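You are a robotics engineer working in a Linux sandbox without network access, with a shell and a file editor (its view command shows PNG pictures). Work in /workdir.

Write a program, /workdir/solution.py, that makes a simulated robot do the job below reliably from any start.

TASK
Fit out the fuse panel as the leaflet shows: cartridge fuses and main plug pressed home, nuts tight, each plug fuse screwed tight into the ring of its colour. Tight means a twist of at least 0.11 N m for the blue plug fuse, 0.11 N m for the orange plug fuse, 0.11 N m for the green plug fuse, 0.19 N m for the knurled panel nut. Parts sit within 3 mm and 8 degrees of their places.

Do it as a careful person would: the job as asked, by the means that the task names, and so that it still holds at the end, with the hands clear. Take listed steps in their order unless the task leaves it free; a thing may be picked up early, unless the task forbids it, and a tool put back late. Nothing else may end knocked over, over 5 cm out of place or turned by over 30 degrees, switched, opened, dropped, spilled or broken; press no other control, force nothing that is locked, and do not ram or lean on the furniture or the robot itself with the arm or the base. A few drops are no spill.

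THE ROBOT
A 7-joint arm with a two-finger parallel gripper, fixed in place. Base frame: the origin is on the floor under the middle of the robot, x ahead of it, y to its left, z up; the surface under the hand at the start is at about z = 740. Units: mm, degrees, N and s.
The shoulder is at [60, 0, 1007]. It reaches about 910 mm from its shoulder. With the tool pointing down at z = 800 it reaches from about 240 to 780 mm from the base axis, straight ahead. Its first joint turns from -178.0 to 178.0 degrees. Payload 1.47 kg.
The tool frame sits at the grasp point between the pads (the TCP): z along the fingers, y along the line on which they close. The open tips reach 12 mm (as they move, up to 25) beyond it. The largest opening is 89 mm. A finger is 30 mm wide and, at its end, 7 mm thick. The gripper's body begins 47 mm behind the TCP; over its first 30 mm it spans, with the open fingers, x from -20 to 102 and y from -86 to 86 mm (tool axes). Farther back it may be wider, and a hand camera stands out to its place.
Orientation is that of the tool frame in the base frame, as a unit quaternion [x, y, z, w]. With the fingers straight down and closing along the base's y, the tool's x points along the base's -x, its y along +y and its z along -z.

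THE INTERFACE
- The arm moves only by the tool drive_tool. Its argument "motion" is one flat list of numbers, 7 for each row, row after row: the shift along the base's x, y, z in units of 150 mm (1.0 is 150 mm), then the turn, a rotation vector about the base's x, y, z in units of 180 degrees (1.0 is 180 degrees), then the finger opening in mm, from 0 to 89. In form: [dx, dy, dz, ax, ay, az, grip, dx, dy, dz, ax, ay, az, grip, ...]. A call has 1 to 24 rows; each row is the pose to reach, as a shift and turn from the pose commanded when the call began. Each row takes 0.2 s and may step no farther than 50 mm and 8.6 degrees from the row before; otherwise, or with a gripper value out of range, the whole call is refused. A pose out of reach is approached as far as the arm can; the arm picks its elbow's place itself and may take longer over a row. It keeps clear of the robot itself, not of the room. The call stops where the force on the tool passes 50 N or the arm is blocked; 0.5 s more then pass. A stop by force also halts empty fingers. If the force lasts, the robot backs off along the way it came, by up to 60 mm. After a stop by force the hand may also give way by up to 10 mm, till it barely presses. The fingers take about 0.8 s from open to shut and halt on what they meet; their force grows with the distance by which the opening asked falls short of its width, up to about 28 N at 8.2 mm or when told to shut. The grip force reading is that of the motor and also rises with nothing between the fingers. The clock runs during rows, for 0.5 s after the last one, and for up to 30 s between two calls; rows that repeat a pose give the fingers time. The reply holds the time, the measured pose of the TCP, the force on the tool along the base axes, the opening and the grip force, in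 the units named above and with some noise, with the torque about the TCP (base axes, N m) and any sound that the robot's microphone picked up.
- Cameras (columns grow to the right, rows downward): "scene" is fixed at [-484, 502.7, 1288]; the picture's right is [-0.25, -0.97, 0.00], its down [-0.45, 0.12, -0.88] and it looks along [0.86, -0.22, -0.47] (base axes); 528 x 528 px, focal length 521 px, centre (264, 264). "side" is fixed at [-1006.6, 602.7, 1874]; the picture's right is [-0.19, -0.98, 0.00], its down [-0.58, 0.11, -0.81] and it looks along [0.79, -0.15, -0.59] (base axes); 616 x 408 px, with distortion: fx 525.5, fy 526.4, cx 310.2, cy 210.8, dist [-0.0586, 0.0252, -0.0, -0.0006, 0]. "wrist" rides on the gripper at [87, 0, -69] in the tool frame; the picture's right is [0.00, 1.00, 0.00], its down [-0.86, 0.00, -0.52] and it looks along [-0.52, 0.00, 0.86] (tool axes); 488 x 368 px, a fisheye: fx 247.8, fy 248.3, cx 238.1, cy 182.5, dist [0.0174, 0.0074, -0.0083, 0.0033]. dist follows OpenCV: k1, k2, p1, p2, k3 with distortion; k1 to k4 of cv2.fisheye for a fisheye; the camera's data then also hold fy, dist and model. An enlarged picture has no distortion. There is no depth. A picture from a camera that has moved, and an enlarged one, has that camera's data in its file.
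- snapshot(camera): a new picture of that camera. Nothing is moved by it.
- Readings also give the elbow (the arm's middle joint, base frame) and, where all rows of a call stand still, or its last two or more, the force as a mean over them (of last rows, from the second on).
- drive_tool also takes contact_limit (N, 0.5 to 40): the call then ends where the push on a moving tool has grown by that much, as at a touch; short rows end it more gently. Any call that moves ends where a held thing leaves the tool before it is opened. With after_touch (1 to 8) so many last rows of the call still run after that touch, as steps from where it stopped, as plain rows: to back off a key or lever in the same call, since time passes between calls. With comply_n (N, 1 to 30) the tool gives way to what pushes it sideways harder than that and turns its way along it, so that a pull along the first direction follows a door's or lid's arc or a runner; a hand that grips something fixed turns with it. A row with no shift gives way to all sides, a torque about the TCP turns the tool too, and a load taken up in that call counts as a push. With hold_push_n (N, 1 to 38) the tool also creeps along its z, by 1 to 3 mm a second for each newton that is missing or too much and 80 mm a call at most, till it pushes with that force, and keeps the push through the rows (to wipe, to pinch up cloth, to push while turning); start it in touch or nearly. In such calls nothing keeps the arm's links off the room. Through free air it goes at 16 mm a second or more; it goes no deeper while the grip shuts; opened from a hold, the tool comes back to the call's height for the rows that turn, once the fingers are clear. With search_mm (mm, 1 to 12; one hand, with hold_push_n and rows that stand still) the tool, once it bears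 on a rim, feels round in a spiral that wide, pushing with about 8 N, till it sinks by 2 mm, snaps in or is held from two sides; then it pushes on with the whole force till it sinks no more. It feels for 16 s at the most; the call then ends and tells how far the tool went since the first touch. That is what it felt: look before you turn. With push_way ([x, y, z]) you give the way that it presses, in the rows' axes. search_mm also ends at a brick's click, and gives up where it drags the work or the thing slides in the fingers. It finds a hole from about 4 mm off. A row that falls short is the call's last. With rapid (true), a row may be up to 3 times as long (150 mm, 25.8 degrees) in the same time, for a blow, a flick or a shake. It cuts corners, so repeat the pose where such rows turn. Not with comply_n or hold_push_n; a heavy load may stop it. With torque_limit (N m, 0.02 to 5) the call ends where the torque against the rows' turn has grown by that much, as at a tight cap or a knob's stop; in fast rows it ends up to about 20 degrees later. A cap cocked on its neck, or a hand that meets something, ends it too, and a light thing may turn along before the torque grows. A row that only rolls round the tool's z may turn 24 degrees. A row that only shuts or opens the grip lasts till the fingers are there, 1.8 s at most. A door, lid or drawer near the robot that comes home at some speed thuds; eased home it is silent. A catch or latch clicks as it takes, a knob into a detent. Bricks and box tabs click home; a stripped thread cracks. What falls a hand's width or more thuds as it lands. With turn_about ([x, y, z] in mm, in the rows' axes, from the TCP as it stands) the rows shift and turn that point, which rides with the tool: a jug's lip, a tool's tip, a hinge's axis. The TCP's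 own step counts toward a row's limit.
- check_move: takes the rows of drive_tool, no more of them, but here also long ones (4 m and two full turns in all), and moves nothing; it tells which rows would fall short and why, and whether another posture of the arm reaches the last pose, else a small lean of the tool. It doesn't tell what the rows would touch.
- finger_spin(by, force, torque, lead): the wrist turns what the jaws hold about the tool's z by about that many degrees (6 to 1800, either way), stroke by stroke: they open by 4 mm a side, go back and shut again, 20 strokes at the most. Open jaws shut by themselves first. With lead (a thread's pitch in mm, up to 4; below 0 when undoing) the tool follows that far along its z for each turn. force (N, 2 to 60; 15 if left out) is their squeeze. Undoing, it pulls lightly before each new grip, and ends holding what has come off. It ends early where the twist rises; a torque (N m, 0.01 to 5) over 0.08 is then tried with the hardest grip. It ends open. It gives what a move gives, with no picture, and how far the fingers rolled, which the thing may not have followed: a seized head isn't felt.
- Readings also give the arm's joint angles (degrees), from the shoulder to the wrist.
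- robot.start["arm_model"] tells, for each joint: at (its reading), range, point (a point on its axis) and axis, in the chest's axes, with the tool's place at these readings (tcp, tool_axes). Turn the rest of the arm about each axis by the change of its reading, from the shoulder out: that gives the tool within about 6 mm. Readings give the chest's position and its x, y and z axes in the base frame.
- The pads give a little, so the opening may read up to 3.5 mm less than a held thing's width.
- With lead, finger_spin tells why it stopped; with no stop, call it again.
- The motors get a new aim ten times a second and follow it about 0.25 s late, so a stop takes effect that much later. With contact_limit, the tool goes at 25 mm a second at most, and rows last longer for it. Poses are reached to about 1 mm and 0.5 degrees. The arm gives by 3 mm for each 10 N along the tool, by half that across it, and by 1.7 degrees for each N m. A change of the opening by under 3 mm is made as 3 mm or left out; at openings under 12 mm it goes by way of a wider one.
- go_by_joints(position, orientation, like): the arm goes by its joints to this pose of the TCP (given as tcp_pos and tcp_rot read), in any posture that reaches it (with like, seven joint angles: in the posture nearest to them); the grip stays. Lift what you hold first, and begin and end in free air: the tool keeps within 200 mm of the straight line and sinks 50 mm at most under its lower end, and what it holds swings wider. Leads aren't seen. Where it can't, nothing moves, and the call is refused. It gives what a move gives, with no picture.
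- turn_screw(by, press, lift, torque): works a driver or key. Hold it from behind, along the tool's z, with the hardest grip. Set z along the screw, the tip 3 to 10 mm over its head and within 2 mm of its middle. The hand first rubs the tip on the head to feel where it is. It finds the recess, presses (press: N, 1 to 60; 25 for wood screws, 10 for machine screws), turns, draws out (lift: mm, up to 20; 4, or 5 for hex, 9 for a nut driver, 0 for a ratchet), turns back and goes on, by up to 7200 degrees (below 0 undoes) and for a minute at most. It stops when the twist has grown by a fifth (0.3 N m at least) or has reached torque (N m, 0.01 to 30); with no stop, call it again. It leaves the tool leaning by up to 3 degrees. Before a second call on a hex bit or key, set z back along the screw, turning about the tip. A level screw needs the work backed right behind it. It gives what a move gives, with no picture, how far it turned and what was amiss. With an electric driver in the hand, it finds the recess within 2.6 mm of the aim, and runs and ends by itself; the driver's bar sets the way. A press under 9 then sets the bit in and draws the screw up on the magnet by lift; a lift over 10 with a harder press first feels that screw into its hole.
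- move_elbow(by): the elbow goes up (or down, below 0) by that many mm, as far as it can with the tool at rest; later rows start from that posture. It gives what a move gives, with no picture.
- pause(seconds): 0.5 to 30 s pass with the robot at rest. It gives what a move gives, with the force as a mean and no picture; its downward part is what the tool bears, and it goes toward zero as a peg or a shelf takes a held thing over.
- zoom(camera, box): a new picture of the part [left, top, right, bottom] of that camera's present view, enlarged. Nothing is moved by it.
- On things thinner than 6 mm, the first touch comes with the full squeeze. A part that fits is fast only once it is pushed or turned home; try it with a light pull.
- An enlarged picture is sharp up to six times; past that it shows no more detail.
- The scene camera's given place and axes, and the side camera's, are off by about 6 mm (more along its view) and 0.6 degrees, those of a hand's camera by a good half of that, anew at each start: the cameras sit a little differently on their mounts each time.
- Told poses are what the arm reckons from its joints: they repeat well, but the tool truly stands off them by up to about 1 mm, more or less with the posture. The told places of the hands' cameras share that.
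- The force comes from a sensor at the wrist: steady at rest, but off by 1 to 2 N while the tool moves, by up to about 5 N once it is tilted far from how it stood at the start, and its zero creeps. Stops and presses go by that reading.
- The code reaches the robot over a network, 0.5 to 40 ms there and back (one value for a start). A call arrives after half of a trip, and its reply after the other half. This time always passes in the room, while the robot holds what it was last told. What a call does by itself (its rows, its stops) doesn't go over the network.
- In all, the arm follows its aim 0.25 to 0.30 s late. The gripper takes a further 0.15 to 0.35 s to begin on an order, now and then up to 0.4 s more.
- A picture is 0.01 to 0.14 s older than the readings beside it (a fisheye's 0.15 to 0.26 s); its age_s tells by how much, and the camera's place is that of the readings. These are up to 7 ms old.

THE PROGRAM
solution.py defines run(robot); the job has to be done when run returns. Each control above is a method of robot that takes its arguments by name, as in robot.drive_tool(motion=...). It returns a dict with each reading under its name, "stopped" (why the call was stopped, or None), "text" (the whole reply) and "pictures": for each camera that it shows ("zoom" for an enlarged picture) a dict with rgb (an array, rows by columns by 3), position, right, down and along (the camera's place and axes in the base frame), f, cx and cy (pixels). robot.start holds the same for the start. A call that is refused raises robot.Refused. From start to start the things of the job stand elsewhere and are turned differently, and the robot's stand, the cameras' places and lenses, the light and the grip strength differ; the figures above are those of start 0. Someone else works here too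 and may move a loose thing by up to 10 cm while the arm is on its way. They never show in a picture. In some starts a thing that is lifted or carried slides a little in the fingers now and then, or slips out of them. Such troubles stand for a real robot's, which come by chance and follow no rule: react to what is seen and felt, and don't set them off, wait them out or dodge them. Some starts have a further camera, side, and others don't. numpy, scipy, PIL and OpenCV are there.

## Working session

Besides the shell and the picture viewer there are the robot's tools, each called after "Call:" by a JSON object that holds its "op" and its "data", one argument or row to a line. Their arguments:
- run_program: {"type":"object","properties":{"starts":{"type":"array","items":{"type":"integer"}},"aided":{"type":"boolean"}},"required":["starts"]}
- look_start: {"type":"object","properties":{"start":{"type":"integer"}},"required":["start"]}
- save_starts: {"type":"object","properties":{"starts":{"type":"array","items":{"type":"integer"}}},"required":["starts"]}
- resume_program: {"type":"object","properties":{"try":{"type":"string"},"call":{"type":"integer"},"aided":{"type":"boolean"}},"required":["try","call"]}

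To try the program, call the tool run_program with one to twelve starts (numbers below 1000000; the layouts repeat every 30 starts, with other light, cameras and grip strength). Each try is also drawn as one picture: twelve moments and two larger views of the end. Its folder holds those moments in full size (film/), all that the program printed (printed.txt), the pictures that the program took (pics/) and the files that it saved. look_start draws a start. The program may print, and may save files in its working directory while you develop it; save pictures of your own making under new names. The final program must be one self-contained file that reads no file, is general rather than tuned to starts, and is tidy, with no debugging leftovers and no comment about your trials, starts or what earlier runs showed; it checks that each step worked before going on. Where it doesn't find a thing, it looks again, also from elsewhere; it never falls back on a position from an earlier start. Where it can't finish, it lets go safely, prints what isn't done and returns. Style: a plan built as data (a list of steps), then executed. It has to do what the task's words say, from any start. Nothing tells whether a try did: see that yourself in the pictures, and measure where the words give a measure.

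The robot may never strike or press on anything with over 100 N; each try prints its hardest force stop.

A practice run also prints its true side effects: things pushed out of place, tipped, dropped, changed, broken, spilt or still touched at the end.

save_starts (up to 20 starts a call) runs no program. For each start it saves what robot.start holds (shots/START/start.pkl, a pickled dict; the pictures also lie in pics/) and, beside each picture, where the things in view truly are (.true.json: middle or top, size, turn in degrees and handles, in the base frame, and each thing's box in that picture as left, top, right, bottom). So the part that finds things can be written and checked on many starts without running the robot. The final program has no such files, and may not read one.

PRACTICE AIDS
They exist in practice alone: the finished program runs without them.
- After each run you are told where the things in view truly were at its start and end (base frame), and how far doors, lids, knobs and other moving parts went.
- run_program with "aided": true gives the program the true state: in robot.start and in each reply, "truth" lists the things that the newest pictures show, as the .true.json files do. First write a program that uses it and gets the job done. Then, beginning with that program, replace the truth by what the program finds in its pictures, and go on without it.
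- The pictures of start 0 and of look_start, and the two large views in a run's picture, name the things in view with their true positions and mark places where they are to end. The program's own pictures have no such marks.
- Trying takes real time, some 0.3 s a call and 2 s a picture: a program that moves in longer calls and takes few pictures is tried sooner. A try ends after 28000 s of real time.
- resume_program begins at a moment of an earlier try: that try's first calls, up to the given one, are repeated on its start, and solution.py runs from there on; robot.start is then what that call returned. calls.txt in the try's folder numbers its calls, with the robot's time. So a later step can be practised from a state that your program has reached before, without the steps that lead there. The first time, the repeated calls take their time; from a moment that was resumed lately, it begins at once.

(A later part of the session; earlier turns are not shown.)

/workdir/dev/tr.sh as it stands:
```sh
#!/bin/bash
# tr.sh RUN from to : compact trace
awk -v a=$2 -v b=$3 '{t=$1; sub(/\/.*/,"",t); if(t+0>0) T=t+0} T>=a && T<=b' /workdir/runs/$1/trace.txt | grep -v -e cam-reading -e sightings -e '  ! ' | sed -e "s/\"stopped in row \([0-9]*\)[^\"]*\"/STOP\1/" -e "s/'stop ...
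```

Call:
{"op": "run_program", "data": {
  "starts": [66,67,68,69,70,71,72,73,74,75],
  "aided": true
}}

```text
start 66: the program ran to its end; ended at 1272 s after 805 calls; force stops 0; side effects: none; picture: runs/027_start66/film.png
truly, at the start (base frame, mm): panel cover middle [419.0, 154.0, 751.0], turned 129.0 degrees; cartridge fuse middle [284.0, 383.0, 761.0], turned -45.0 degrees; cartridge fuse middle [317.0, 416.0, 761.0], turned -45.0 degrees; knurled panel nut middle [229.0, 453.0, 747.0], turned 155.0 degrees; knurled panel nut middle [436.0, 553.0, 747.0], turned 28.0 degrees; blue plug fuse middle [632.0, -97.0, 758.0], turned -2.0 degrees; orange plug fuse middle [763.0, -5.0, 758.0], turned -81.0 degrees; green plug fuse middle [705.0, 163.0, 758.0], turned 40.0 degrees; blue plug fuse middle [529.0, -47.0, 758.0], turned 145.0 degrees; main plug middle [464.0, 508.0, 758.0], turned 71.0 degrees; fuse parts board middle [304.0, 403.0, 752.0], turned -45.0 degrees; green mailer right inner wall middle [74.0, 574.0, 741.0], turned to -0.0 degrees (shut 90.0, open 0.0); green mailer right wall top middle [49.0, 598.0, 741.0], turned to -0.0 degrees (shut 90.0, open 0.0); projector bulb carton middle [240.0, 651.0, 749.0], turned -41.0 degrees; green mailer right outer wall middle [24.0, 624.0, 741.0], turned to -0.0 degrees (shut 90.0, open 0.0); green mailer right front ear middle [-44.0, 575.0, 741.0], turned to -0.0 degrees (shut 90.0, open 0.0)
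truly, at the end (base frame, mm): panel cover middle [533.0, 280.0, 785.0], turned -45.0 degrees; cartridge fuse middle [483.0, 367.0, 763.0], turned -45.0 degrees; cartridge fuse middle [446.0, 330.0, 763.0], turned -45.0 degrees; knurled panel nut middle [630.0, 182.0, 784.0], turned -44.0 degrees; knurled panel nut middle [437.0, 376.0, 784.0], turned 61.0 degrees; blue plug fuse middle [581.0, 277.0, 775.0], turned -135.0 degrees; orange plug fuse middle [619.0, 238.0, 775.0], turned 133.0 degrees; green plug fuse middle [535.0, 232.0, 775.0], turned 17.0 degrees; blue plug fuse middle [574.0, 193.0, 775.0], turned 135.0 degrees; main plug middle [502.0, 311.0, 785.0], turned 135.0 degrees; fuse panel middle [533.0, 279.0, 763.0], turned -45.0 degrees; fuse parts board middle [305.0, 404.0, 752.0], turned -45.0 degrees; drilled fuse block middle [658.0, 49.0, 751.0], turned -45.0 degrees; fuse panel leaflet middle [721.0, 437.0, 873.0], turned -33.0 degrees
truly, parts that move: green mailer right inner wall turns from 90 (shut) to 0 (open) degrees: -0 at the start, -0 to -0 on the way, -0 at the end; green mailer right wall top turns from 90 (shut) to 0 (open) degrees: -0 at the start, -0 to -0 on the way, -0 at the end; green mailer right outer wall turns from 90 (shut) to 0 (open) degrees: -0 at the start, -0 to -0 on the way, -0 at the end; green mailer right front ear turns from 90 (shut) to 0 (open) degrees: -0 at the start, -0 to -0 on the way, -0 at the end; green mailer right back ear turns from 90 (shut) to 0 (open) degrees: 0 at the start, 0 to 0 on the way, 0 at the end
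done: cartridge fuse 1
done: cartridge fuse 2
done: cover
done: nut 1
done: nut 2
done: plug fuse 1
done: plug fuse 2
done: plug fuse 3
done: plug fuse 4
main plug: the main plug did not go in
done: main plug

start 67: the program ran to its end; ended at 1149 s after 715 calls; force stops 0; side effects: none; picture: runs/027_start67/film.png
truly, at the start (base frame, mm): panel cover middle [498.0, 222.0, 751.0], turned -42.0 degrees; cartridge fuse middle [354.0, 453.0, 761.0], turned -45.0 degrees; cartridge fuse middle [388.0, 487.0, 761.0], turned -45.0 degrees; knurled panel nut middle [506.0, 552.0, 747.0], turned -5.0 degrees; knurled panel nut middle [447.0, 453.0, 751.0], turned -167.0 degrees; blue plug fuse middle [713.0, -10.0, 758.0], turned -146.0 degrees; orange plug fuse middle [823.0, 243.0, 758.0], turned -20.0 degrees; green plug fuse middle [786.0, 33.0, 755.0], turned 33.0 degrees; blue plug fuse middle [613.0, 26.0, 758.0], turned -131.0 degrees; main plug middle [291.0, 349.0, 762.0], turned -61.0 degrees; fuse panel middle [605.0, 350.0, 763.0], turned -45.0 degrees; fuse parts board middle [375.0, 474.0, 752.0], turned -45.0 degrees; drilled fuse block middle [728.0, 120.0, 751.0], turned -45.0 degrees; fuse panel leaflet middle [749.0, 533.0, 873.0], turned -51.0 degrees
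truly, at the end (base frame, mm): panel cover middle [604.0, 350.0, 785.0], turned -45.0 degrees; cartridge fuse middle [555.0, 436.0, 763.0], turned -45.0 degrees; cartridge fuse middle [517.0, 400.0, 763.0], turned 135.0 degrees; knurled panel nut middle [508.0, 447.0, 784.0], turned 108.0 degrees; knurled panel nut middle [701.0, 253.0, 784.0], turned -172.0 degrees; blue plug fuse middle [645.0, 263.0, 775.0], turned 63.0 degrees; orange plug fuse middle [691.0, 308.0, 775.0], turned -140.0 degrees; green plug fuse middle [606.0, 302.0, 775.0], turned -161.0 degrees; blue plug fuse middle [652.0, 347.0, 775.0], turned -101.0 degrees; main plug middle [573.0, 382.0, 785.0], turned -45.0 degrees; fuse panel middle [604.0, 350.0, 763.0], turned -45.0 degrees; fuse parts board middle [375.0, 474.0, 752.0], turned -45.0 degrees; drilled fuse block middle [728.0, 120.0, 751.0], turned -45.0 degrees; fuse panel leaflet middle [749.0, 533.0, 873.0], turned -51.0 degrees
truly, parts that move: green mailer right inner wall turns from 90 (shut) to 0 (open) degrees: -0 at the start, -0 to -0 on the way, -0 at the end; green mailer right wall top turns from 90 (shut) to 0 (open) degrees: -0 at the start, -0 to -0 on the way, -0 at the end; green mailer right outer wall turns from 90 (shut) to 0 (open) degrees: -0 at the start, -0 to -0 on the way, -0 at the end; green mailer right front ear turns from 90 (shut) to 0 (open) degrees: -0 at the start, -0 to -0 on the way, -0 at the end; green mailer right back ear turns from 90 (shut) to 0 (open) degrees: 0 at the start, 0 to 0 on the way, 0 at the end
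cartridge fuse 1: the fingers met something
cartridge fuse 1: the arm did not get there (stopped in row 4: the held thing left the tool; the commanded pose is now the measured one)
done: cartridge fuse 1
done: cartridge fuse 2
done: cover
done: nut 1
done: nut 2
done: plug fuse 1
done: plug fuse 2
done: plug fuse 3
done: plug fuse 4
done: main plug

start 68: the program ran to its end; ended at 963 s after 612 calls; force stops 0; side effects: none; picture: runs/027_start68/film.png
truly, at the start (base frame, mm): panel cover middle [374.0, 258.0, 751.0], turned -42.0 degrees; cartridge fuse middle [238.0, 518.0, 761.0], turned -38.0 degrees; cartridge fuse middle [268.0, 556.0, 761.0], turned -38.0 degrees; knurled panel nut middle [170.0, 389.0, 747.0], turned -148.0 degrees; knurled panel nut middle [283.0, 661.0, 755.0], turned 71.0 degrees; blue plug fuse middle [599.0, 21.0, 758.0], turned -104.0 degrees; orange plug fuse middle [752.0, 129.0, 758.0], turned 51.0 degrees; green plug fuse middle [692.0, 65.0, 758.0], turned -172.0 degrees; blue plug fuse middle [725.0, 204.0, 758.0], turned -79.0 degrees; main plug middle [113.0, 421.0, 762.0], turned 120.0 degrees; drilled fuse block middle [622.0, 156.0, 751.0], turned -45.0 degrees
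truly, at the end (base frame, mm): panel cover middle [498.0, 386.0, 785.0], turned -45.0 degrees; cartridge fuse middle [411.0, 435.0, 763.0], turned 135.0 degrees; cartridge fuse middle [448.0, 472.0, 763.0], turned -45.0 degrees; knurled panel nut middle [401.0, 482.0, 784.0], turned 44.0 degrees; knurled panel nut middle [595.0, 288.0, 784.0], turned 74.0 degrees; blue plug fuse middle [545.0, 383.0, 775.0], turned 156.0 degrees; orange plug fuse middle [584.0, 344.0, 775.0], turned -114.0 degrees; green plug fuse middle [500.0, 338.0, 775.0], turned 22.0 degrees; blue plug fuse middle [539.0, 299.0, 775.0], turned -78.0 degrees; main plug middle [466.0, 417.0, 785.0], turned -45.0 degrees; fuse panel middle [498.0, 385.0, 763.0], turned -45.0 degrees; fuse parts board middle [256.0, 541.0, 752.0], turned -38.0 degrees; drilled fuse block middle [622.0, 156.0, 751.0], turned -45.0 degrees; fuse panel leaflet middle [690.0, 532.0, 873.0], turned -60.0 degrees
truly, parts that move: green mailer right inner wall turns from 90 (shut) to 0 (open) degrees: -0 at the start, -0 to -0 on the way, -0 at the end; green mailer right wall top turns from 90 (shut) to 0 (open) degrees: -0 at the start, -0 to -0 on the way, -0 at the end; green mailer right outer wall turns from 90 (shut) to 0 (open) degrees: -0 at the start, -0 to -0 on the way, -0 at the end; green mailer right front ear turns from 90 (shut) to 0 (open) degrees: -0 at the start, -0 to -0 on the way, -0 at the end; green mailer right back ear turns from 90 (shut) to 0 (open) degrees: 0 at the start, 0 to 0 on the way, 0 at the end; green mailer right lid wing turns from 90 (shut) to 0 (open) degrees: 0 at the start, 0 to 0 on the way, 0 at the end
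done: cartridge fuse 1
done: cartridge fuse 2
done: cover
done: nut 1
done: nut 2
done: plug fuse 1
done: plug fuse 2
done: plug fuse 3
done: plug fuse 4
done: main plug

start 69: the program ran to its end; ended at 1043 s after 632 calls; force stops 0; side effects: none; picture: runs/027_start69/film.png
truly, at the start (base frame, mm): panel cover middle [257.0, 317.0, 751.0], turned -44.0 degrees; cartridge fuse middle [142.0, 524.0, 761.0], turned -45.0 degrees; cartridge fuse middle [176.0, 558.0, 761.0], turned -45.0 degrees; knurled panel nut middle [61.0, 450.0, 747.0], turned 54.0 degrees; knurled panel nut middle [98.0, 594.0, 747.0], turned 84.0 degrees; blue plug fuse middle [625.0, 166.0, 758.0], turned -130.0 degrees; orange plug fuse middle [659.0, 381.0, 758.0], turned -132.0 degrees; green plug fuse middle [501.0, 53.0, 758.0], turned 133.0 degrees; blue plug fuse middle [401.0, 142.0, 758.0], turned 40.0 degrees; main plug middle [190.0, 715.0, 758.0], turned -93.0 degrees; fuse panel middle [392.0, 421.0, 763.0], turned -45.0 degrees; fuse parts board middle [163.0, 544.0, 752.0], turned -45.0 degrees
truly, at the end (base frame, mm): panel cover middle [392.0, 420.0, 785.0], turned -45.0 degrees; cartridge fuse middle [305.0, 471.0, 763.0], turned 135.0 degrees; cartridge fuse middle [342.0, 507.0, 763.0], turned -45.0 degrees; knurled panel nut middle [296.0, 517.0, 784.0], turned -177.0 degrees; knurled panel nut middle [489.0, 323.0, 784.0], turned 102.0 degrees; blue plug fuse middle [440.0, 418.0, 775.0], turned 98.0 degrees; orange plug fuse middle [479.0, 379.0, 775.0], turned -118.0 degrees; green plug fuse middle [394.0, 373.0, 775.0], turned -21.0 degrees; blue plug fuse middle [433.0, 334.0, 775.0], turned 55.0 degrees; main plug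 middle [361.0, 452.0, 785.0], turned -45.0 degrees; fuse panel middle [392.0, 420.0, 763.0], turned -45.0 degrees; fuse parts board middle [163.0, 545.0, 752.0], turned -45.0 degrees; drilled fuse block middle [516.0, 191.0, 751.0], turned -45.0 degrees; fuse panel leaflet middle [475.0, 667.0, 873.0], turned -38.0 degrees
truly, parts that move: green mailer right inner wall turns from 90 (shut) to 0 (open) degrees: -0 at the start, -0 to -0 on the way, -0 at the end; green mailer right wall top turns from 90 (shut) to 0 (open) degrees: -0 at the start, -0 to -0 on the way, -0 at the end; green mailer right outer wall turns from 90 (shut) to 0 (open) degrees: -0 at the start, -0 to -0 on the way, -0 at the end; green mailer right front ear turns from 90 (shut) to 0 (open) degrees: -0 at the start, -0 to -0 on the way, -0 at the end; green mailer right back ear turns from 90 (shut) to 0 (open) degrees: 0 at the start, 0 to 0 on the way, 0 at the end; green mailer right lid wing turns from 90 (shut) to 0 (open) degrees: 0 at the start, 0 to 0 on the way, 0 at the end
done: cartridge fuse 1
done: cartridge fuse 2
done: cover
done: nut 1
done: nut 2
done: plug fuse 1
done: plug fuse 2
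done: plug fuse 3
done: plug fuse 4
done: main plug

start 70: the program ran to its end; ended at 1066 s after 664 calls; force stops 0; side effects: none; picture: runs/027_start70/film.png
truly, at the start (base frame, mm): panel cover middle [319.0, 237.0, 751.0], turned -45.0 degrees; cartridge fuse middle [213.0, 453.0, 761.0], turned -45.0 degrees; cartridge fuse middle [247.0, 487.0, 761.0], turned -45.0 degrees; knurled panel nut middle [355.0, 501.0, 749.0], turned 82.0 degrees; knurled panel nut middle [162.0, 592.0, 747.0], turned -160.0 degrees; blue plug fuse middle [524.0, 14.0, 758.0], turned 165.0 degrees; orange plug fuse middle [644.0, 20.0, 758.0], turned 157.0 degrees; green plug fuse middle [753.0, 243.0, 758.0], turned -34.0 degrees; blue plug fuse middle [719.0, 94.0, 758.0], turned -22.0 degrees; main plug middle [338.0, 657.0, 762.0], turned -105.0 degrees; fuse parts board middle [233.0, 474.0, 752.0], turned -45.0 degrees; fuse panel middle [463.0, 350.0, 763.0], turned -45.0 degrees; projector bulb carton middle [170.0, 721.0, 749.0], turned -41.0 degrees; green mailer right inner wall middle [3.0, 644.0, 741.0], turned to -0.0 degrees (shut 90.0, open 0.0); green mailer right wall top middle [-21.0, 669.0, 741.0], turned to -0.0 degrees (shut 90.0, open 0.0)
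truly, at the end (base frame, mm): panel cover middle [463.0, 350.0, 785.0], turned -45.0 degrees; cartridge fuse middle [376.0, 400.0, 763.0], turned 135.0 degrees; cartridge fuse middle [413.0, 437.0, 763.0], turned -45.0 degrees; knurled panel nut middle [366.0, 447.0, 784.0], turned 115.0 degrees; knurled panel nut middle [560.0, 253.0, 784.0], turned -22.0 degrees; blue plug fuse middle [504.0, 263.0, 775.0], turned 168.0 degrees; orange plug fuse middle [549.0, 309.0, 775.0], turned 8.0 degrees; green plug fuse middle [465.0, 302.0, 775.0], turned -78.0 degrees; blue plug fuse middle [510.0, 348.0, 775.0], turned -154.0 degrees; main plug middle [431.0, 382.0, 785.0], turned -45.0 degrees; fuse panel middle [463.0, 350.0, 763.0], turned -45.0 degrees; fuse parts board middle [234.0, 475.0, 752.0], turned -45.0 degrees; drilled fuse block middle [587.0, 120.0, 751.0], turned -45.0 degrees; fuse panel leaflet middle [641.0, 498.0, 873.0], turned -55.0 degrees
truly, parts that move: green mailer right inner wall turns from 90 (shut) to 0 (open) degrees: -0 at the start, -0 to -0 on the way, -0 at the end; green mailer right wall top turns from 90 (shut) to 0 (open) degrees: -0 at the start, -0 to -0 on the way, -0 at the end; green mailer right outer wall turns from 90 (shut) to 0 (open) degrees: -0 at the start, -0 to -0 on the way, -0 at the end; green mailer right front ear turns from 90 (shut) to 0 (open) degrees: -0 at the start, -0 to -0 on the way, -0 at the end; green mailer right back ear turns from 90 (shut) to 0 (open) degrees: 0 at the start, 0 to 0 on the way, 0 at the end
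done: cartridge fuse 1
done: cartridge fuse 2
done: cover
done: nut 1
nut 2: the fingers did not close on the part
done: nut 2
done: plug fuse 1
done: plug fuse 2
done: plug fuse 3
done: plug fuse 4
done: main plug

start 71: the program ran to its end; ended at 1009 s after 647 calls; force stops 0; side effects: none; picture: runs/027_start71/film.png
truly, at the start (base frame, mm): panel cover middle [404.0, 388.0, 751.0], turned -43.0 degrees; cartridge fuse middle [284.0, 595.0, 761.0], turned -45.0 degrees; cartridge fuse middle [317.0, 629.0, 761.0], turned -45.0 degrees; knurled panel nut middle [208.0, 667.0, 747.0], turned 22.0 degrees; knurled panel nut middle [205.0, 490.0, 747.0], turned -34.0 degrees; blue plug fuse middle [615.0, 254.0, 766.0], turned 80.0 degrees; orange plug fuse middle [514.0, 196.0, 758.0], turned 12.0 degrees; green plug fuse middle [857.0, 320.0, 758.0], turned -160.0 degrees; blue plug fuse middle [587.0, 181.0, 758.0], turned 95.0 degrees; main plug middle [451.0, 699.0, 762.0], turned 178.0 degrees; fuse panel middle [534.0, 491.0, 763.0], turned -45.0 degrees; drilled fuse block middle [659.0, 260.0, 751.0], turned -39.0 degrees; fuse parts board middle [304.0, 615.0, 752.0], turned -45.0 degrees
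truly, at the end (base frame, mm): panel cover middle [533.0, 492.0, 785.0], turned -46.0 degrees; cartridge fuse middle [446.0, 543.0, 763.0], turned 135.0 degrees; cartridge fuse middle [483.0, 579.0, 763.0], turned -45.0 degrees; knurled panel nut middle [629.0, 394.0, 784.0], turned 145.0 degrees; knurled panel nut middle [437.0, 589.0, 784.0], turned -75.0 degrees; blue plug fuse middle [573.0, 405.0, 775.0], turned 81.0 degrees; orange plug fuse middle [619.0, 449.0, 775.0], turned 32.0 degrees; green plug fuse middle [535.0, 444.0, 775.0], turned 130.0 degrees; blue plug fuse middle [580.0, 489.0, 775.0], turned 97.0 degrees; main plug middle [502.0, 523.0, 785.0], turned 135.0 degrees; fuse panel middle [533.0, 491.0, 763.0], turned -45.0 degrees; fuse parts board middle [304.0, 615.0, 752.0], turned -45.0 degrees; drilled fuse block middle [659.0, 260.0, 751.0], turned -39.0 degrees; fuse panel leaflet middle [683.0, 702.0, 873.0], turned -44.0 degrees
truly, parts that move: green mailer right inner wall turns from 90 (shut) to 0 (open) degrees: -0 at the start, -0 to -0 on the way, -0 at the end; green mailer right wall top turns from 90 (shut) to 0 (open) degrees: -0 at the start, -0 to -0 on the way, -0 at the end; green mailer right outer wall turns from 90 (shut) to 0 (open) degrees: -0 at the start, -0 to -0 on the way, -0 at the end; green mailer right front ear turns from 90 (shut) to 0 (open) degrees: -0 at the start, -0 to -0 on the way, -0 at the end; green mailer right back ear turns from 90 (shut) to 0 (open) degrees: 0 at the start, 0 to 0 on the way, 0 at the end
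done: cartridge fuse 1
done: cartridge fuse 2
done: cover
done: nut 1
done: nut 2
done: plug fuse 1
done: plug fuse 2
done: plug fuse 3
done: plug fuse 4
done: main plug

start 72: the program ran to its end; ended at 1057 s after 680 calls; force stops 0; side effects: none; picture: runs/027_start72/film.png
truly, at the start (base frame, mm): panel cover middle [268.0, 293.0, 751.0], turned -45.0 degrees; cartridge fuse middle [105.0, 512.0, 761.0], turned -34.0 degrees; cartridge fuse middle [131.0, 552.0, 761.0], turned -34.0 degrees; knurled panel nut middle [280.0, 583.0, 747.0], turned -40.0 degrees; knurled panel nut middle [35.0, 488.0, 755.0], turned -117.0 degrees; blue plug fuse middle [558.0, 77.0, 758.0], turned 57.0 degrees; orange plug fuse middle [448.0, 88.0, 758.0], turned -117.0 degrees; green plug fuse middle [589.0, 271.0, 758.0], turned -28.0 degrees; blue plug fuse middle [715.0, 222.0, 758.0], turned 29.0 degrees; main plug middle [226.0, 681.0, 762.0], turned -151.0 degrees; drilled fuse block middle [516.0, 191.0, 751.0], turned -45.0 degrees; fuse panel middle [392.0, 421.0, 763.0], turned -45.0 degrees; fuse panel leaflet middle [602.0, 568.0, 873.0], turned -32.0 degrees
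truly, at the end (base frame, mm): panel cover middle [393.0, 419.0, 785.0], turned -45.0 degrees; cartridge fuse middle [305.0, 470.0, 763.0], turned -45.0 degrees; cartridge fuse middle [342.0, 507.0, 763.0], turned -45.0 degrees; knurled panel nut middle [489.0, 323.0, 784.0], turned -29.0 degrees; knurled panel nut middle [296.0, 517.0, 784.0], turned -24.0 degrees; blue plug fuse middle [440.0, 418.0, 775.0], turned -4.0 degrees; orange plug fuse middle [479.0, 379.0, 775.0], turned -106.0 degrees; green plug fuse middle [395.0, 373.0, 775.0], turned -41.0 degrees; blue plug fuse middle [433.0, 334.0, 775.0], turned -121.0 degrees; main plug middle [361.0, 452.0, 785.0], turned 135.0 degrees; fuse panel middle [392.0, 420.0, 763.0], turned -45.0 degrees; fuse parts board middle [121.0, 537.0, 752.0], turned -34.0 degrees; drilled fuse block middle [516.0, 191.0, 751.0], turned -45.0 degrees; fuse panel leaflet middle [602.0, 568.0, 873.0], turned -32.0 degrees
truly, parts that move: green mailer right inner wall turns from 90 (shut) to 0 (open) degrees: -0 at the start, -0 to -0 on the way, -0 at the end; green mailer right wall top turns from 90 (shut) to 0 (open) degrees: -0 at the start, -0 to -0 on the way, -0 at the end; green mailer right outer wall turns from 90 (shut) to 0 (open) degrees: -0 at the start, -0 to -0 on the way, -0 at the end; green mailer right front ear turns from 90 (shut) to 0 (open) degrees: -0 at the start, -0 to -0 on the way, -0 at the end; green mailer right back ear turns from 90 (shut) to 0 (open) degrees: 0 at the start, 0 to 0 on the way, 0 at the end; green mailer right lid wing turns from 90 (shut) to 0 (open) degrees: 0 at the start, 0 to 0 on the way, 0 at the end
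done: cartridge fuse 1
done: cartridge fuse 2
done: cover
nut 1: the arm did not get there (stopped in row 10: the held thing left the tool; the commanded pose is now the measured one)
done: nut 1
done: nut 2
plug fuse 1: the arm did not get there (stopped in row 10: the held thing left the tool; the commanded pose is now the measured one)
done: plug fuse 1
done: plug fuse 2
done: plug fuse 3
done: plug fuse 4
done: main plug

start 73: the program ran to its end; ended at 1112 s after 718 calls; force stops 0; side effects: none; picture: runs/027_start73/film.png
truly, at the start (base frame, mm): panel cover middle [362.0, 287.0, 751.0], turned -46.0 degrees; cartridge fuse middle [235.0, 532.0, 761.0], turned -48.0 degrees; cartridge fuse middle [271.0, 564.0, 761.0], turned -48.0 degrees; knurled panel nut middle [58.0, 499.0, 747.0], turned 180.0 degrees; knurled panel nut middle [71.0, 596.0, 747.0], turned -27.0 degrees; blue plug fuse middle [510.0, 87.0, 758.0], turned -153.0 degrees; orange plug fuse middle [562.0, 56.0, 758.0], turned -159.0 degrees; green plug fuse middle [667.0, 273.0, 758.0], turned 107.0 degrees; blue plug fuse middle [761.0, 231.0, 758.0], turned -56.0 degrees; main plug middle [173.0, 641.0, 762.0], turned 88.0 degrees; fuse panel middle [463.0, 421.0, 763.0], turned -45.0 degrees; drilled fuse block middle [587.0, 191.0, 751.0], turned -45.0 degrees; fuse panel leaflet middle [687.0, 515.0, 873.0], turned -48.0 degrees; fuse parts board middle [257.0, 551.0, 752.0], turned -48.0 degrees
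truly, at the end (base frame, mm): panel cover middle [462.0, 420.0, 785.0], turned -45.0 degrees; cartridge fuse middle [412.0, 507.0, 763.0], turned -45.0 degrees; cartridge fuse middle [376.0, 469.0, 763.0], turned 135.0 degrees; knurled panel nut middle [366.0, 516.0, 784.0], turned -113.0 degrees; knurled panel nut middle [560.0, 323.0, 784.0], turned 37.0 degrees; blue plug fuse middle [504.0, 334.0, 775.0], turned -174.0 degrees; orange plug fuse middle [549.0, 379.0, 775.0], turned -95.0 degrees; green plug fuse middle [465.0, 372.0, 775.0], turned 69.0 degrees; blue plug fuse middle [510.0, 418.0, 775.0], turned -115.0 degrees; main plug middle [431.0, 452.0, 785.0], turned -45.0 degrees; fuse panel middle [463.0, 420.0, 763.0], turned -45.0 degrees; fuse parts board middle [257.0, 551.0, 752.0], turned -48.0 degrees; drilled fuse block middle [587.0, 191.0, 751.0], turned -45.0 degrees; fuse panel leaflet middle [687.0, 515.0, 873.0], turned -48.0 degrees
truly, parts that move: green mailer right inner wall turns from 90 (shut) to 0 (open) degrees: -0 at the start, -0 to -0 on the way, -0 at the end; green mailer right wall top turns from 90 (shut) to 0 (open) degrees: -0 at the start, -0 to -0 on the way, -0 at the end; green mailer right outer wall turns from 90 (shut) to 0 (open) degrees: -0 at the start, -0 to -0 on the way, -0 at the end; green mailer right front ear turns from 90 (shut) to 0 (open) degrees: -0 at the start, -0 to -0 on the way, -0 at the end; green mailer right back ear turns from 90 (shut) to 0 (open) degrees: 0 at the start, 0 to 0 on the way, 0 at the end
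done: cartridge fuse 1
done: cartridge fuse 2
done: cover
nut 1: drive_tool was refused: row 1 steps farther than a row can; nothing moved
done: nut 1
nut 2: the arm did not get there (stopped in row 5: the held thing left the tool; the commanded pose is now the measured one)
done: nut 2
done: plug fuse 1
plug fuse 2: the arm did not get there (stopped in row 11: the held thing left the tool; the commanded pose is now the measured one)
done: plug fuse 2
done: plug fuse 3
done: plug fuse 4
done: main plug

start 74: the program ran to its end; ended at 949 s after 610 calls; force stops 0; side effects: none; picture: runs/027_start74/film.png
truly, at the start (base frame, mm): panel cover middle [274.0, 289.0, 751.0], turned -51.0 degrees; cartridge fuse middle [142.0, 524.0, 761.0], turned -45.0 degrees; cartridge fuse middle [176.0, 558.0, 761.0], turned -45.0 degrees; knurled panel nut middle [304.0, 609.0, 747.0], turned -158.0 degrees; knurled panel nut middle [120.0, 652.0, 747.0], turned 90.0 degrees; blue plug fuse middle [397.0, 97.0, 758.0], turned 169.0 degrees; orange plug fuse middle [549.0, 61.0, 758.0], turned 163.0 degrees; green plug fuse middle [580.0, 306.0, 758.0], turned -69.0 degrees; blue plug fuse middle [665.0, 382.0, 758.0], turned -36.0 degrees; main plug middle [74.0, 425.0, 762.0], turned -71.0 degrees; fuse panel middle [392.0, 421.0, 763.0], turned -45.0 degrees; drilled fuse block middle [516.0, 191.0, 751.0], turned -45.0 degrees; fuse panel leaflet middle [474.0, 639.0, 873.0], turned -47.0 degrees; fuse parts board middle [163.0, 544.0, 752.0], turned -45.0 degrees
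truly, at the end (base frame, mm): panel cover middle [393.0, 422.0, 785.0], turned -45.0 degrees; cartridge fuse middle [342.0, 508.0, 763.0], turned -45.0 degrees; cartridge fuse middle [305.0, 471.0, 763.0], turned 135.0 degrees; knurled panel nut middle [489.0, 324.0, 784.0], turned 134.0 degrees; knurled panel nut middle [296.0, 518.0, 784.0], turned -152.0 degrees; blue plug fuse middle [440.0, 418.0, 775.0], turned 170.0 degrees; orange plug fuse middle [479.0, 379.0, 775.0], turned 33.0 degrees; green plug fuse middle [395.0, 373.0, 775.0], turned -78.0 degrees; blue plug fuse middle [433.0, 334.0, 775.0], turned -51.0 degrees; main plug middle [361.0, 453.0, 785.0], turned -45.0 degrees; fuse panel middle [393.0, 421.0, 763.0], turned -45.0 degrees; fuse parts board middle [164.0, 545.0, 752.0], turned -45.0 degrees; drilled fuse block middle [516.0, 191.0, 751.0], turned -45.0 degrees; fuse panel leaflet middle [474.0, 639.0, 873.0], turned -47.0 degrees
truly, parts that move: green mailer right inner wall turns from 90 (shut) to 0 (open) degrees: -0 at the start, -0 to -0 on the way, -0 at the end; green mailer right wall top turns from 90 (shut) to 0 (open) degrees: -0 at the start, -0 to -0 on the way, -0 at the end; green mailer right outer wall turns from 90 (shut) to 0 (open) degrees: -0 at the start, -0 to -0 on the way, -0 at the end; green mailer right back ear turns from 90 (shut) to 0 (open) degrees: 0 at the start, 0 to 0 on the way, 0 at the end; green mailer right front ear turns from 90 (shut) to 0 (open) degrees: -0 at the start, -0 to -0 on the way, -0 at the end
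done: cartridge fuse 1
done: cartridge fuse 2
done: cover
done: nut 1
done: nut 2
done: plug fuse 1
done: plug fuse 2
done: plug fuse 3
done: plug fuse 4
done: main plug

start 75: the program ran to its end; ended at 1020 s after 649 calls; force stops 0; side effects: none; picture: runs/027_start75/film.png
truly, at the start (base frame, mm): panel cover middle [336.0, 380.0, 751.0], turned -48.0 degrees; cartridge fuse middle [187.0, 574.0, 761.0], turned -43.0 degrees; cartridge fuse middle [219.0, 610.0, 761.0], turned -43.0 degrees; knurled panel nut middle [78.0, 674.0, 747.0], turned 101.0 degrees; knurled panel nut middle [221.0, 682.0, 755.0], turned -117.0 degrees; blue plug fuse middle [522.0, 177.0, 758.0], turned 127.0 degrees; orange plug fuse middle [462.0, 226.0, 758.0], turned -1.0 degrees; green plug fuse middle [638.0, 358.0, 758.0], turned 115.0 degrees; blue plug fuse middle [558.0, 73.0, 758.0], turned 43.0 degrees; main plug middle [100.0, 551.0, 770.0], turned -19.0 degrees; fuse panel middle [463.0, 491.0, 763.0], turned -45.0 degrees; drilled fuse block middle [587.0, 262.0, 751.0], turned -45.0 degrees; fuse parts board middle [207.0, 596.0, 752.0], turned -43.0 degrees; fuse panel leaflet middle [665.0, 624.0, 873.0], turned -32.0 degrees
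truly, at the end (base frame, mm): panel cover middle [464.0, 491.0, 785.0], turned -45.0 degrees; cartridge fuse middle [413.0, 579.0, 763.0], turned -45.0 degrees; cartridge fuse middle [376.0, 541.0, 763.0], turned 135.0 degrees; knurled panel nut middle [366.0, 588.0, 784.0], turned 131.0 degrees; knurled panel nut middle [560.0, 394.0, 784.0], turned -100.0 degrees; blue plug fuse middle [504.0, 405.0, 775.0], turned 139.0 degrees; orange plug fuse middle [549.0, 450.0, 775.0], turned -15.0 degrees; green plug fuse middle [465.0, 444.0, 775.0], turned 89.0 degrees; blue plug fuse middle [511.0, 489.0, 775.0], turned -103.0 degrees; main plug middle [432.0, 523.0, 785.0], turned -45.0 degrees; fuse panel middle [463.0, 491.0, 763.0], turned -45.0 degrees; fuse parts board middle [207.0, 596.0, 752.0], turned -43.0 degrees; drilled fuse block middle [587.0, 262.0, 751.0], turned -45.0 degrees; fuse panel leaflet middle [665.0, 624.0, 873.0], turned -32.0 degrees
truly, parts that move: green mailer right inner wall turns from 90 (shut) to 0 (open) degrees: -0 at the start, -0 to -0 on the way, -0 at the end; green mailer right wall top turns from 90 (shut) to 0 (open) degrees: -0 at the start, -0 to -0 on the way, -0 at the end; green mailer right outer wall turns from 90 (shut) to 0 (open) degrees: -0 at the start, -0 to -0 on the way, -0 at the end; green mailer right back ear turns from 90 (shut) to 0 (open) degrees: 0 at the start, 0 to 0 on the way, 0 at the end; green mailer right front ear turns from 90 (shut) to 0 (open) degrees: -0 at the start, -0 to -0 on the way, -0 at the end
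done: cartridge fuse 1
done: cartridge fuse 2
cover: the arm did not get there (stopped in row 5: the held thing left the tool; the commanded pose is now the measured one)
done: cover
done: nut 1
done: nut 2
done: plug fuse 1
done: plug fuse 2
done: plug fuse 3
done: plug fuse 4
done: main plug
```

```bash
cd /workdir; python3 dev/stats.py 027 | cut -c1-230; for r in 67:cartridge.fuse.1 70:nut.2 73:nut.1; do s=${r%%:*}; echo "## $s"; grep -B7 -m1 -E ">> .*(met something|did not close|refused)" runs/027_start$s/log.txt | cut -c1-200; done
```

```text
027_start66 t 1266/1809 strokes 29 maxF 5.3 insp q [0.   0.68 0.69]
  tw n1 n6 0.25 max0.29 | n2 n7 0.28 max0.33 | p1 n5 0.18 max0.20 | p2 n3 0.17 max0.19 | p3 n3 0.18 max0.19 | p4 n3 0.19 max0.20
  felt 6.2 | 5.8 | -0.3 | 6.7 | 6.6 | 6.0 | 5.3 | 4.3 | 4.9 | 28.8 28.8 28.4 19.7 19.7 19.9 19.8 19.8 19.8 9.2
  sits max [0.94 1.45 1.45]
027_start67 t 1144/1528 strokes 28 maxF 7.7 insp q [0.   0.   0.53]
  tw n1 n8 0.27 max0.28 | n2 n13 0.26 max0.31 | p1 n3 0.17 max0.20 | p2 n4 0.19 max0.21 | p3 n3 0.19 max0.20 | p4 n6 0.34 max0.68
  felt 6.4 | 5.0 | -0.2 | 5.9 | 6.4 | 4.4 | 4.4 | 5.5 | 5.7 | 9.8
  sits max [1.25 0.96 2.86]
027_start68 t 957/1305 strokes 29 maxF 4.1 insp q [0.63 0.68 0.69]
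  tw n1 n7 0.28 max0.34 | n2 n7 0.27 max0.31 | p1 n3 0.18 max0.20 | p2 n3 0.18 max0.21 | p3 n4 0.19 max0.20 | p4 n4 0.17 max0.19
  felt 5.8 | 5.5 | -0.3 | 7.0 | 7.3 | 5.4 | 5.3 | 5.5 | 5.0 | 15.5
  sits max [1.4  0.82 0.94]
027_start69 t 1037/1427 strokes 28 maxF 4.3 insp q [0.53 0.64 0.66]
  tw n1 n7 0.26 max0.29 | n2 n6 0.25 max0.30 | p1 n4 0.17 max0.19 | p2 n3 0.18 max0.19 | p3 n5 0.31 max0.59 | p4 n3 0.17 max0.19
  felt 6.3 | 5.3 | -0.4 | 6.8 | 7.0 | 5.5 | 5.2 | 5.3 | 5.8 | 9.7
  sits max [2.05 1.66 1.9 ]
027_start70 t 1060/1462 strokes 26 maxF 3.9 insp q [0.11 0.62 0.69]
  tw n1 n7 0.28 max0.29 | n2 n7 0.28 max0.32 | p1 n4 0.17 max0.18 | p2 n3 0.18 max0.20 | p3 n4 0.17 max0.19 | p4 n4 0.17 max0.19
  felt 5.3 | 8.0 5.8 | -0.6 | 9.8 7.8 8.4 | 5.9 | 5.5 | 5.4 | 5.7 | 5.6 | 10.3
  sits max [1.01 1.02 1.41]
027_start71 t 1003/1399 strokes 28 maxF 5.5 insp q [0.67 0.67 0.69]
  tw n1 n7 0.26 max0.29 | n2 n12 0.26 max0.30 | p1 n4 0.17 max0.19 | p2 n3 0.17 max0.20 | p3 n3 0.17 max0.19 | p4 n3 0.18 max0.19
  felt 5.4 | 5.0 | -0.6 | 8.7 | 7.1 | 4.4 | 4.4 | 4.8 | 4.0 | 15.8 15.8 15.8 14.8
  sits max [0.83 0.74 1.05]
027_start72 t 1051/1430 strokes 29 maxF 5.9 insp q [0.   0.14 0.67]
  tw n1 n7 0.27 max0.28 | n2 n8 0.29 max0.35 | p1 n4 0.18 max0.18 | p2 n3 0.18 max0.19 | p3 n4 0.17 max0.20 | p4 n3 0.18 max0.20
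  felt 5.7 | 5.9 | 0.0 | 8.9 | 6.8 | 4.4 | 5.7 | 5.8 | 6.5 | 10.8
  sits max [1.16 0.61 0.88]
027_start73 t 1107/1461 strokes 27 maxF 9.0 insp q [0.   0.13 0.56]
  tw n1 n15 0.27 max0.30 | n2 n10 0.27 max0.29 | p1 n5 0.18 max0.20 | p2 n4 0.18 max0.20 | p3 n4 0.17 max0.20 | p4 n4 0.18 max0.20
  felt 5.3 | 6.9 | -0.5 | 7.8 | 6.7 | 5.2 | 5.9 | 5.9 | 5.0 | 9.4
  sits max [0.93 0.97 1.42]
027_start74 t 944/1343 strokes 28 maxF 4.5 insp q [0.61 0.64 0.69]
  tw n1 n7 0.26 max0.27 | n2 n8 0.26 max0.28 | p1 n1 0.40 max0.40 | p2 n4 0.17 max0.21 | p3 n4 0.19 max0.22 | p4 n3 0.19 max0.20
  felt 6.2 | 5.8 | -0.2 | 7.7 | 7.2 | 5.8 | 5.8 | 5.1 | 4.7 | 9.6
  sits max [0.86 1.8  1.11]
027_start75 t 1014/1396 strokes 28 maxF 5.3 insp q [0.54 0.6  0.61]
  tw n1 n9 0.25 max0.31 | n2 n13 0.27 max0.33 | p1 n3 0.18 max0.19 | p2 n4 0.17 max0.19 | p3 n3 0.17 max0.19 | p4 n3 0.17 max0.19
  felt 6.5 | 6.5 | 0.0 | 7.1 | 7.2 | 4.9 | 6.5 | 6.0 | 15.7 7.1 | 9.7
  sits max [1.97 1.63 1.24]
## 67
44/72 block 0.58 0.92 [249.9  -74.51   0.    -0.    -0.     0.16]
44/73 carton 0.49 0.58 [-469.76   54.25    0.      0.      0.      3.55]
44/75 sightings [('cartr', 0.27, -250, -57), ('cartr', 0.27, -250, -105), ('main ', 0.2, -210, -215), ('blue ', 0.56, 232, -222), ('blue ', 0.53, 328, -175), ('orang', 0.5, 225, 78), ('green', 0.69, 3
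56/84 examine cartridge fuse 0.97 at [-248.9  -56.7   20.5] tilt 90.1 err [-0.4  0.3  0.4] t8
60/89 examine cartridge fuse 0.80 at [-249.6  -56.7   20.5] tilt 89.9 err [-0.8  0.8  0.4] t8
60/90 grip cost 11.01 onward -5.67 width 13.70 gap 16 pitch 90.00 posture [511.92 -78.93   0.05   0.05]
65/95 hover 0.99 [ 0.28 -0.26  0.01]
70/99 >> cartridge fuse 1: the fingers met something
## 70
390/571   sits 1.01 1.02 0.57
390/571 >> done: nut 1
390/571 ===== nut 2 0
394/574 examine nut 0.94 at [-385.2  -41.6    7.9] tilt 1.7 err [0.3 0.5 1.3] t0
396/577 examine nut 0.92 at [-385.5  -41.6    8. ] tilt 0.5 err [0.1 0.6 1.3] t0
396/578 grip cost -13.45 onward -13.82 width 23.70 gap 16 pitch 0.00 posture [526.46 -54.47   0.45   0.4 ]
401/583 hover 0.91 [-0.34 -0.13 -0.01]
408/587 >> nut 2: the fingers did not close on the part
## 73
233/274 follow panel 0.87 [ 0.57 -0.18 -0.36  0.04 -0.06 -0.05]
238/280   felt [0. 0.] height 7.77 side [ 0.01 -0.48] [-0.89 -1.48] [-2.3 -2.1  1.4]
240/287   pulled 0.00 [-1.  -2.1 -5.1]
245/300   stroke 234.50 left 6.41 z 812.60 off [-0.01 -0.57] [-6.4 -6.2  1.1] twist 0.02 23.20 27.80 None
260/325   stroke 293.88 left 5.60 z 810.70 off [-0.41  1.13] [-2.7 -0.4 -0.1] twist 0.02 23.20 28.00 None
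274/345   stroke 298.78 left 4.77 z 811.10 off [-0.51  0.13] [-1.3 -1.5  0. ] twist 0.00 23.20 27.70 None
287/371   stroke 299.51 left 3.94 z 810.10 off [-0.31  0.13] [-1.9 -1.7  0.1] twist 0.01 23.20 28.10 None
296/381 >> nut 1: drive_tool was refused: row 1 steps farther than a row can; nothing moved
```

```bash
cd /workdir; ls; ls src dev; wc -l src/*; bash dev/tr.sh 027_start73 285 297
```

```text
dev
mont.py
pics
runs
shots
solution.py
src
start0
dev:
allmock.sh
build.py
c1.py
cal.pkl
data.py
dims.py
dr.sh
drops.json
drops.py
e1.py
e2.py
e3.py
e4.py
e5.py
e6.py
e7.py
ed.py
g1.py
g2.py
g3.py
g4.py
h1.py
h10.py
h11.py
h12.py
h13.py
h14.py
h2.py
h3.py
h4.py
h5.py
h6.py
h7.py
h8.py
h9.py
k1.py
k10.py
k11.py
k2.py
k3.py
k4.py
k5.py
k6.py
k7.py
k8.py
k9.py
lg.sh
mk.sh
mlib.py
mock.py
pr.sh
quiet.py
rec.sh
s1.py
s2.py
s3.py
s4.py
sol.py
stats.py
t1.py
t2.py
t3.py
t4.py
tile.py
tr.sh
v1.py
v2.py
v3.py
v4.py
vlib.py
x1.npy
x2.npy
x_probe.py
xlib.py
z1.py

src:
a_geometry.py
b_shapes.py
c_vision.py
d_parts.py
e_motion.py
f_bench.py
g_handling.py
h_fitting.py
z_dev.py
    94 src/a_geometry.py
   160 src/b_shapes.py
   388 src/c_vision.py
   155 src/d_parts.py
   264 src/e_motion.py
   162 src/f_bench.py
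   489 src/g_handling.py
   322 src/h_fitting.py
   120 src/z_dev.py
  2154 total
 285.0 10 {t: 0.1} p [365.6 516.6 811.] lag [1.29 0.72 0.06] F [-3.5 -6.3 2.2] Mz 0.03 w 23.2 q [55 36 5 93 -4 52 12] 
 287.4 9 {t: 0.1} p [366.1 517. 810.1] lag [0.22 -0.59 0.57] F [-1.9 -1.7 0.1] Mz 0.01 w 23.2 q [77 38 -22 93 17 53 141] 
287/371 stroke 299.51 left 3.94 z 810.10 off [-0.31 0.13] [-1.9 -1.7 0.1] twist 0.01 23.20 28.10 None
 288.5 1 p [367.4 517.8 811.3] lag [-1.08 -1.39 -0.63] F [-0.1 0.3 0.2] Mz 0.0 w 30.4 q [77 38 -22 94 17 52 141] 
 291.7 13 p [366.8 519.2 810.3] lag [-0.39 -2.33 -0.3] F [0.0 0.0 0.0] Mz 0.0 w 30.4 q [52 36 9 94 -7 51 -9] 
 294.1 9 p [367. 518.3 810.3] lag [-0.59 -1.43 -0.3] F [0.1 0.3 0.0] Mz 0.0 w 30.4 q [32 41 34 93 -26 54 -133] 
 294.8 1 {c: 4} p [367.3 517.3 810.7] lag [-1.47 -1.85 -1.] F [-0.1 0.2 0.1] Mz 0.0 w 30.4 q [32 40 34 94 -26 54 -133] 
 296.2 1 p [367.1 517.4 809.7] lag [-1.27 -1.95 0.] F [0.5 0.8 0.3] Mz -0.01 w 23.2 q [32 41 34 93 -26 54 -132] 
296/381 >> nut 1: drive_tool was refused: row 1 steps farther than a row can; nothing moved
296/381 ===== nut 1 1
```

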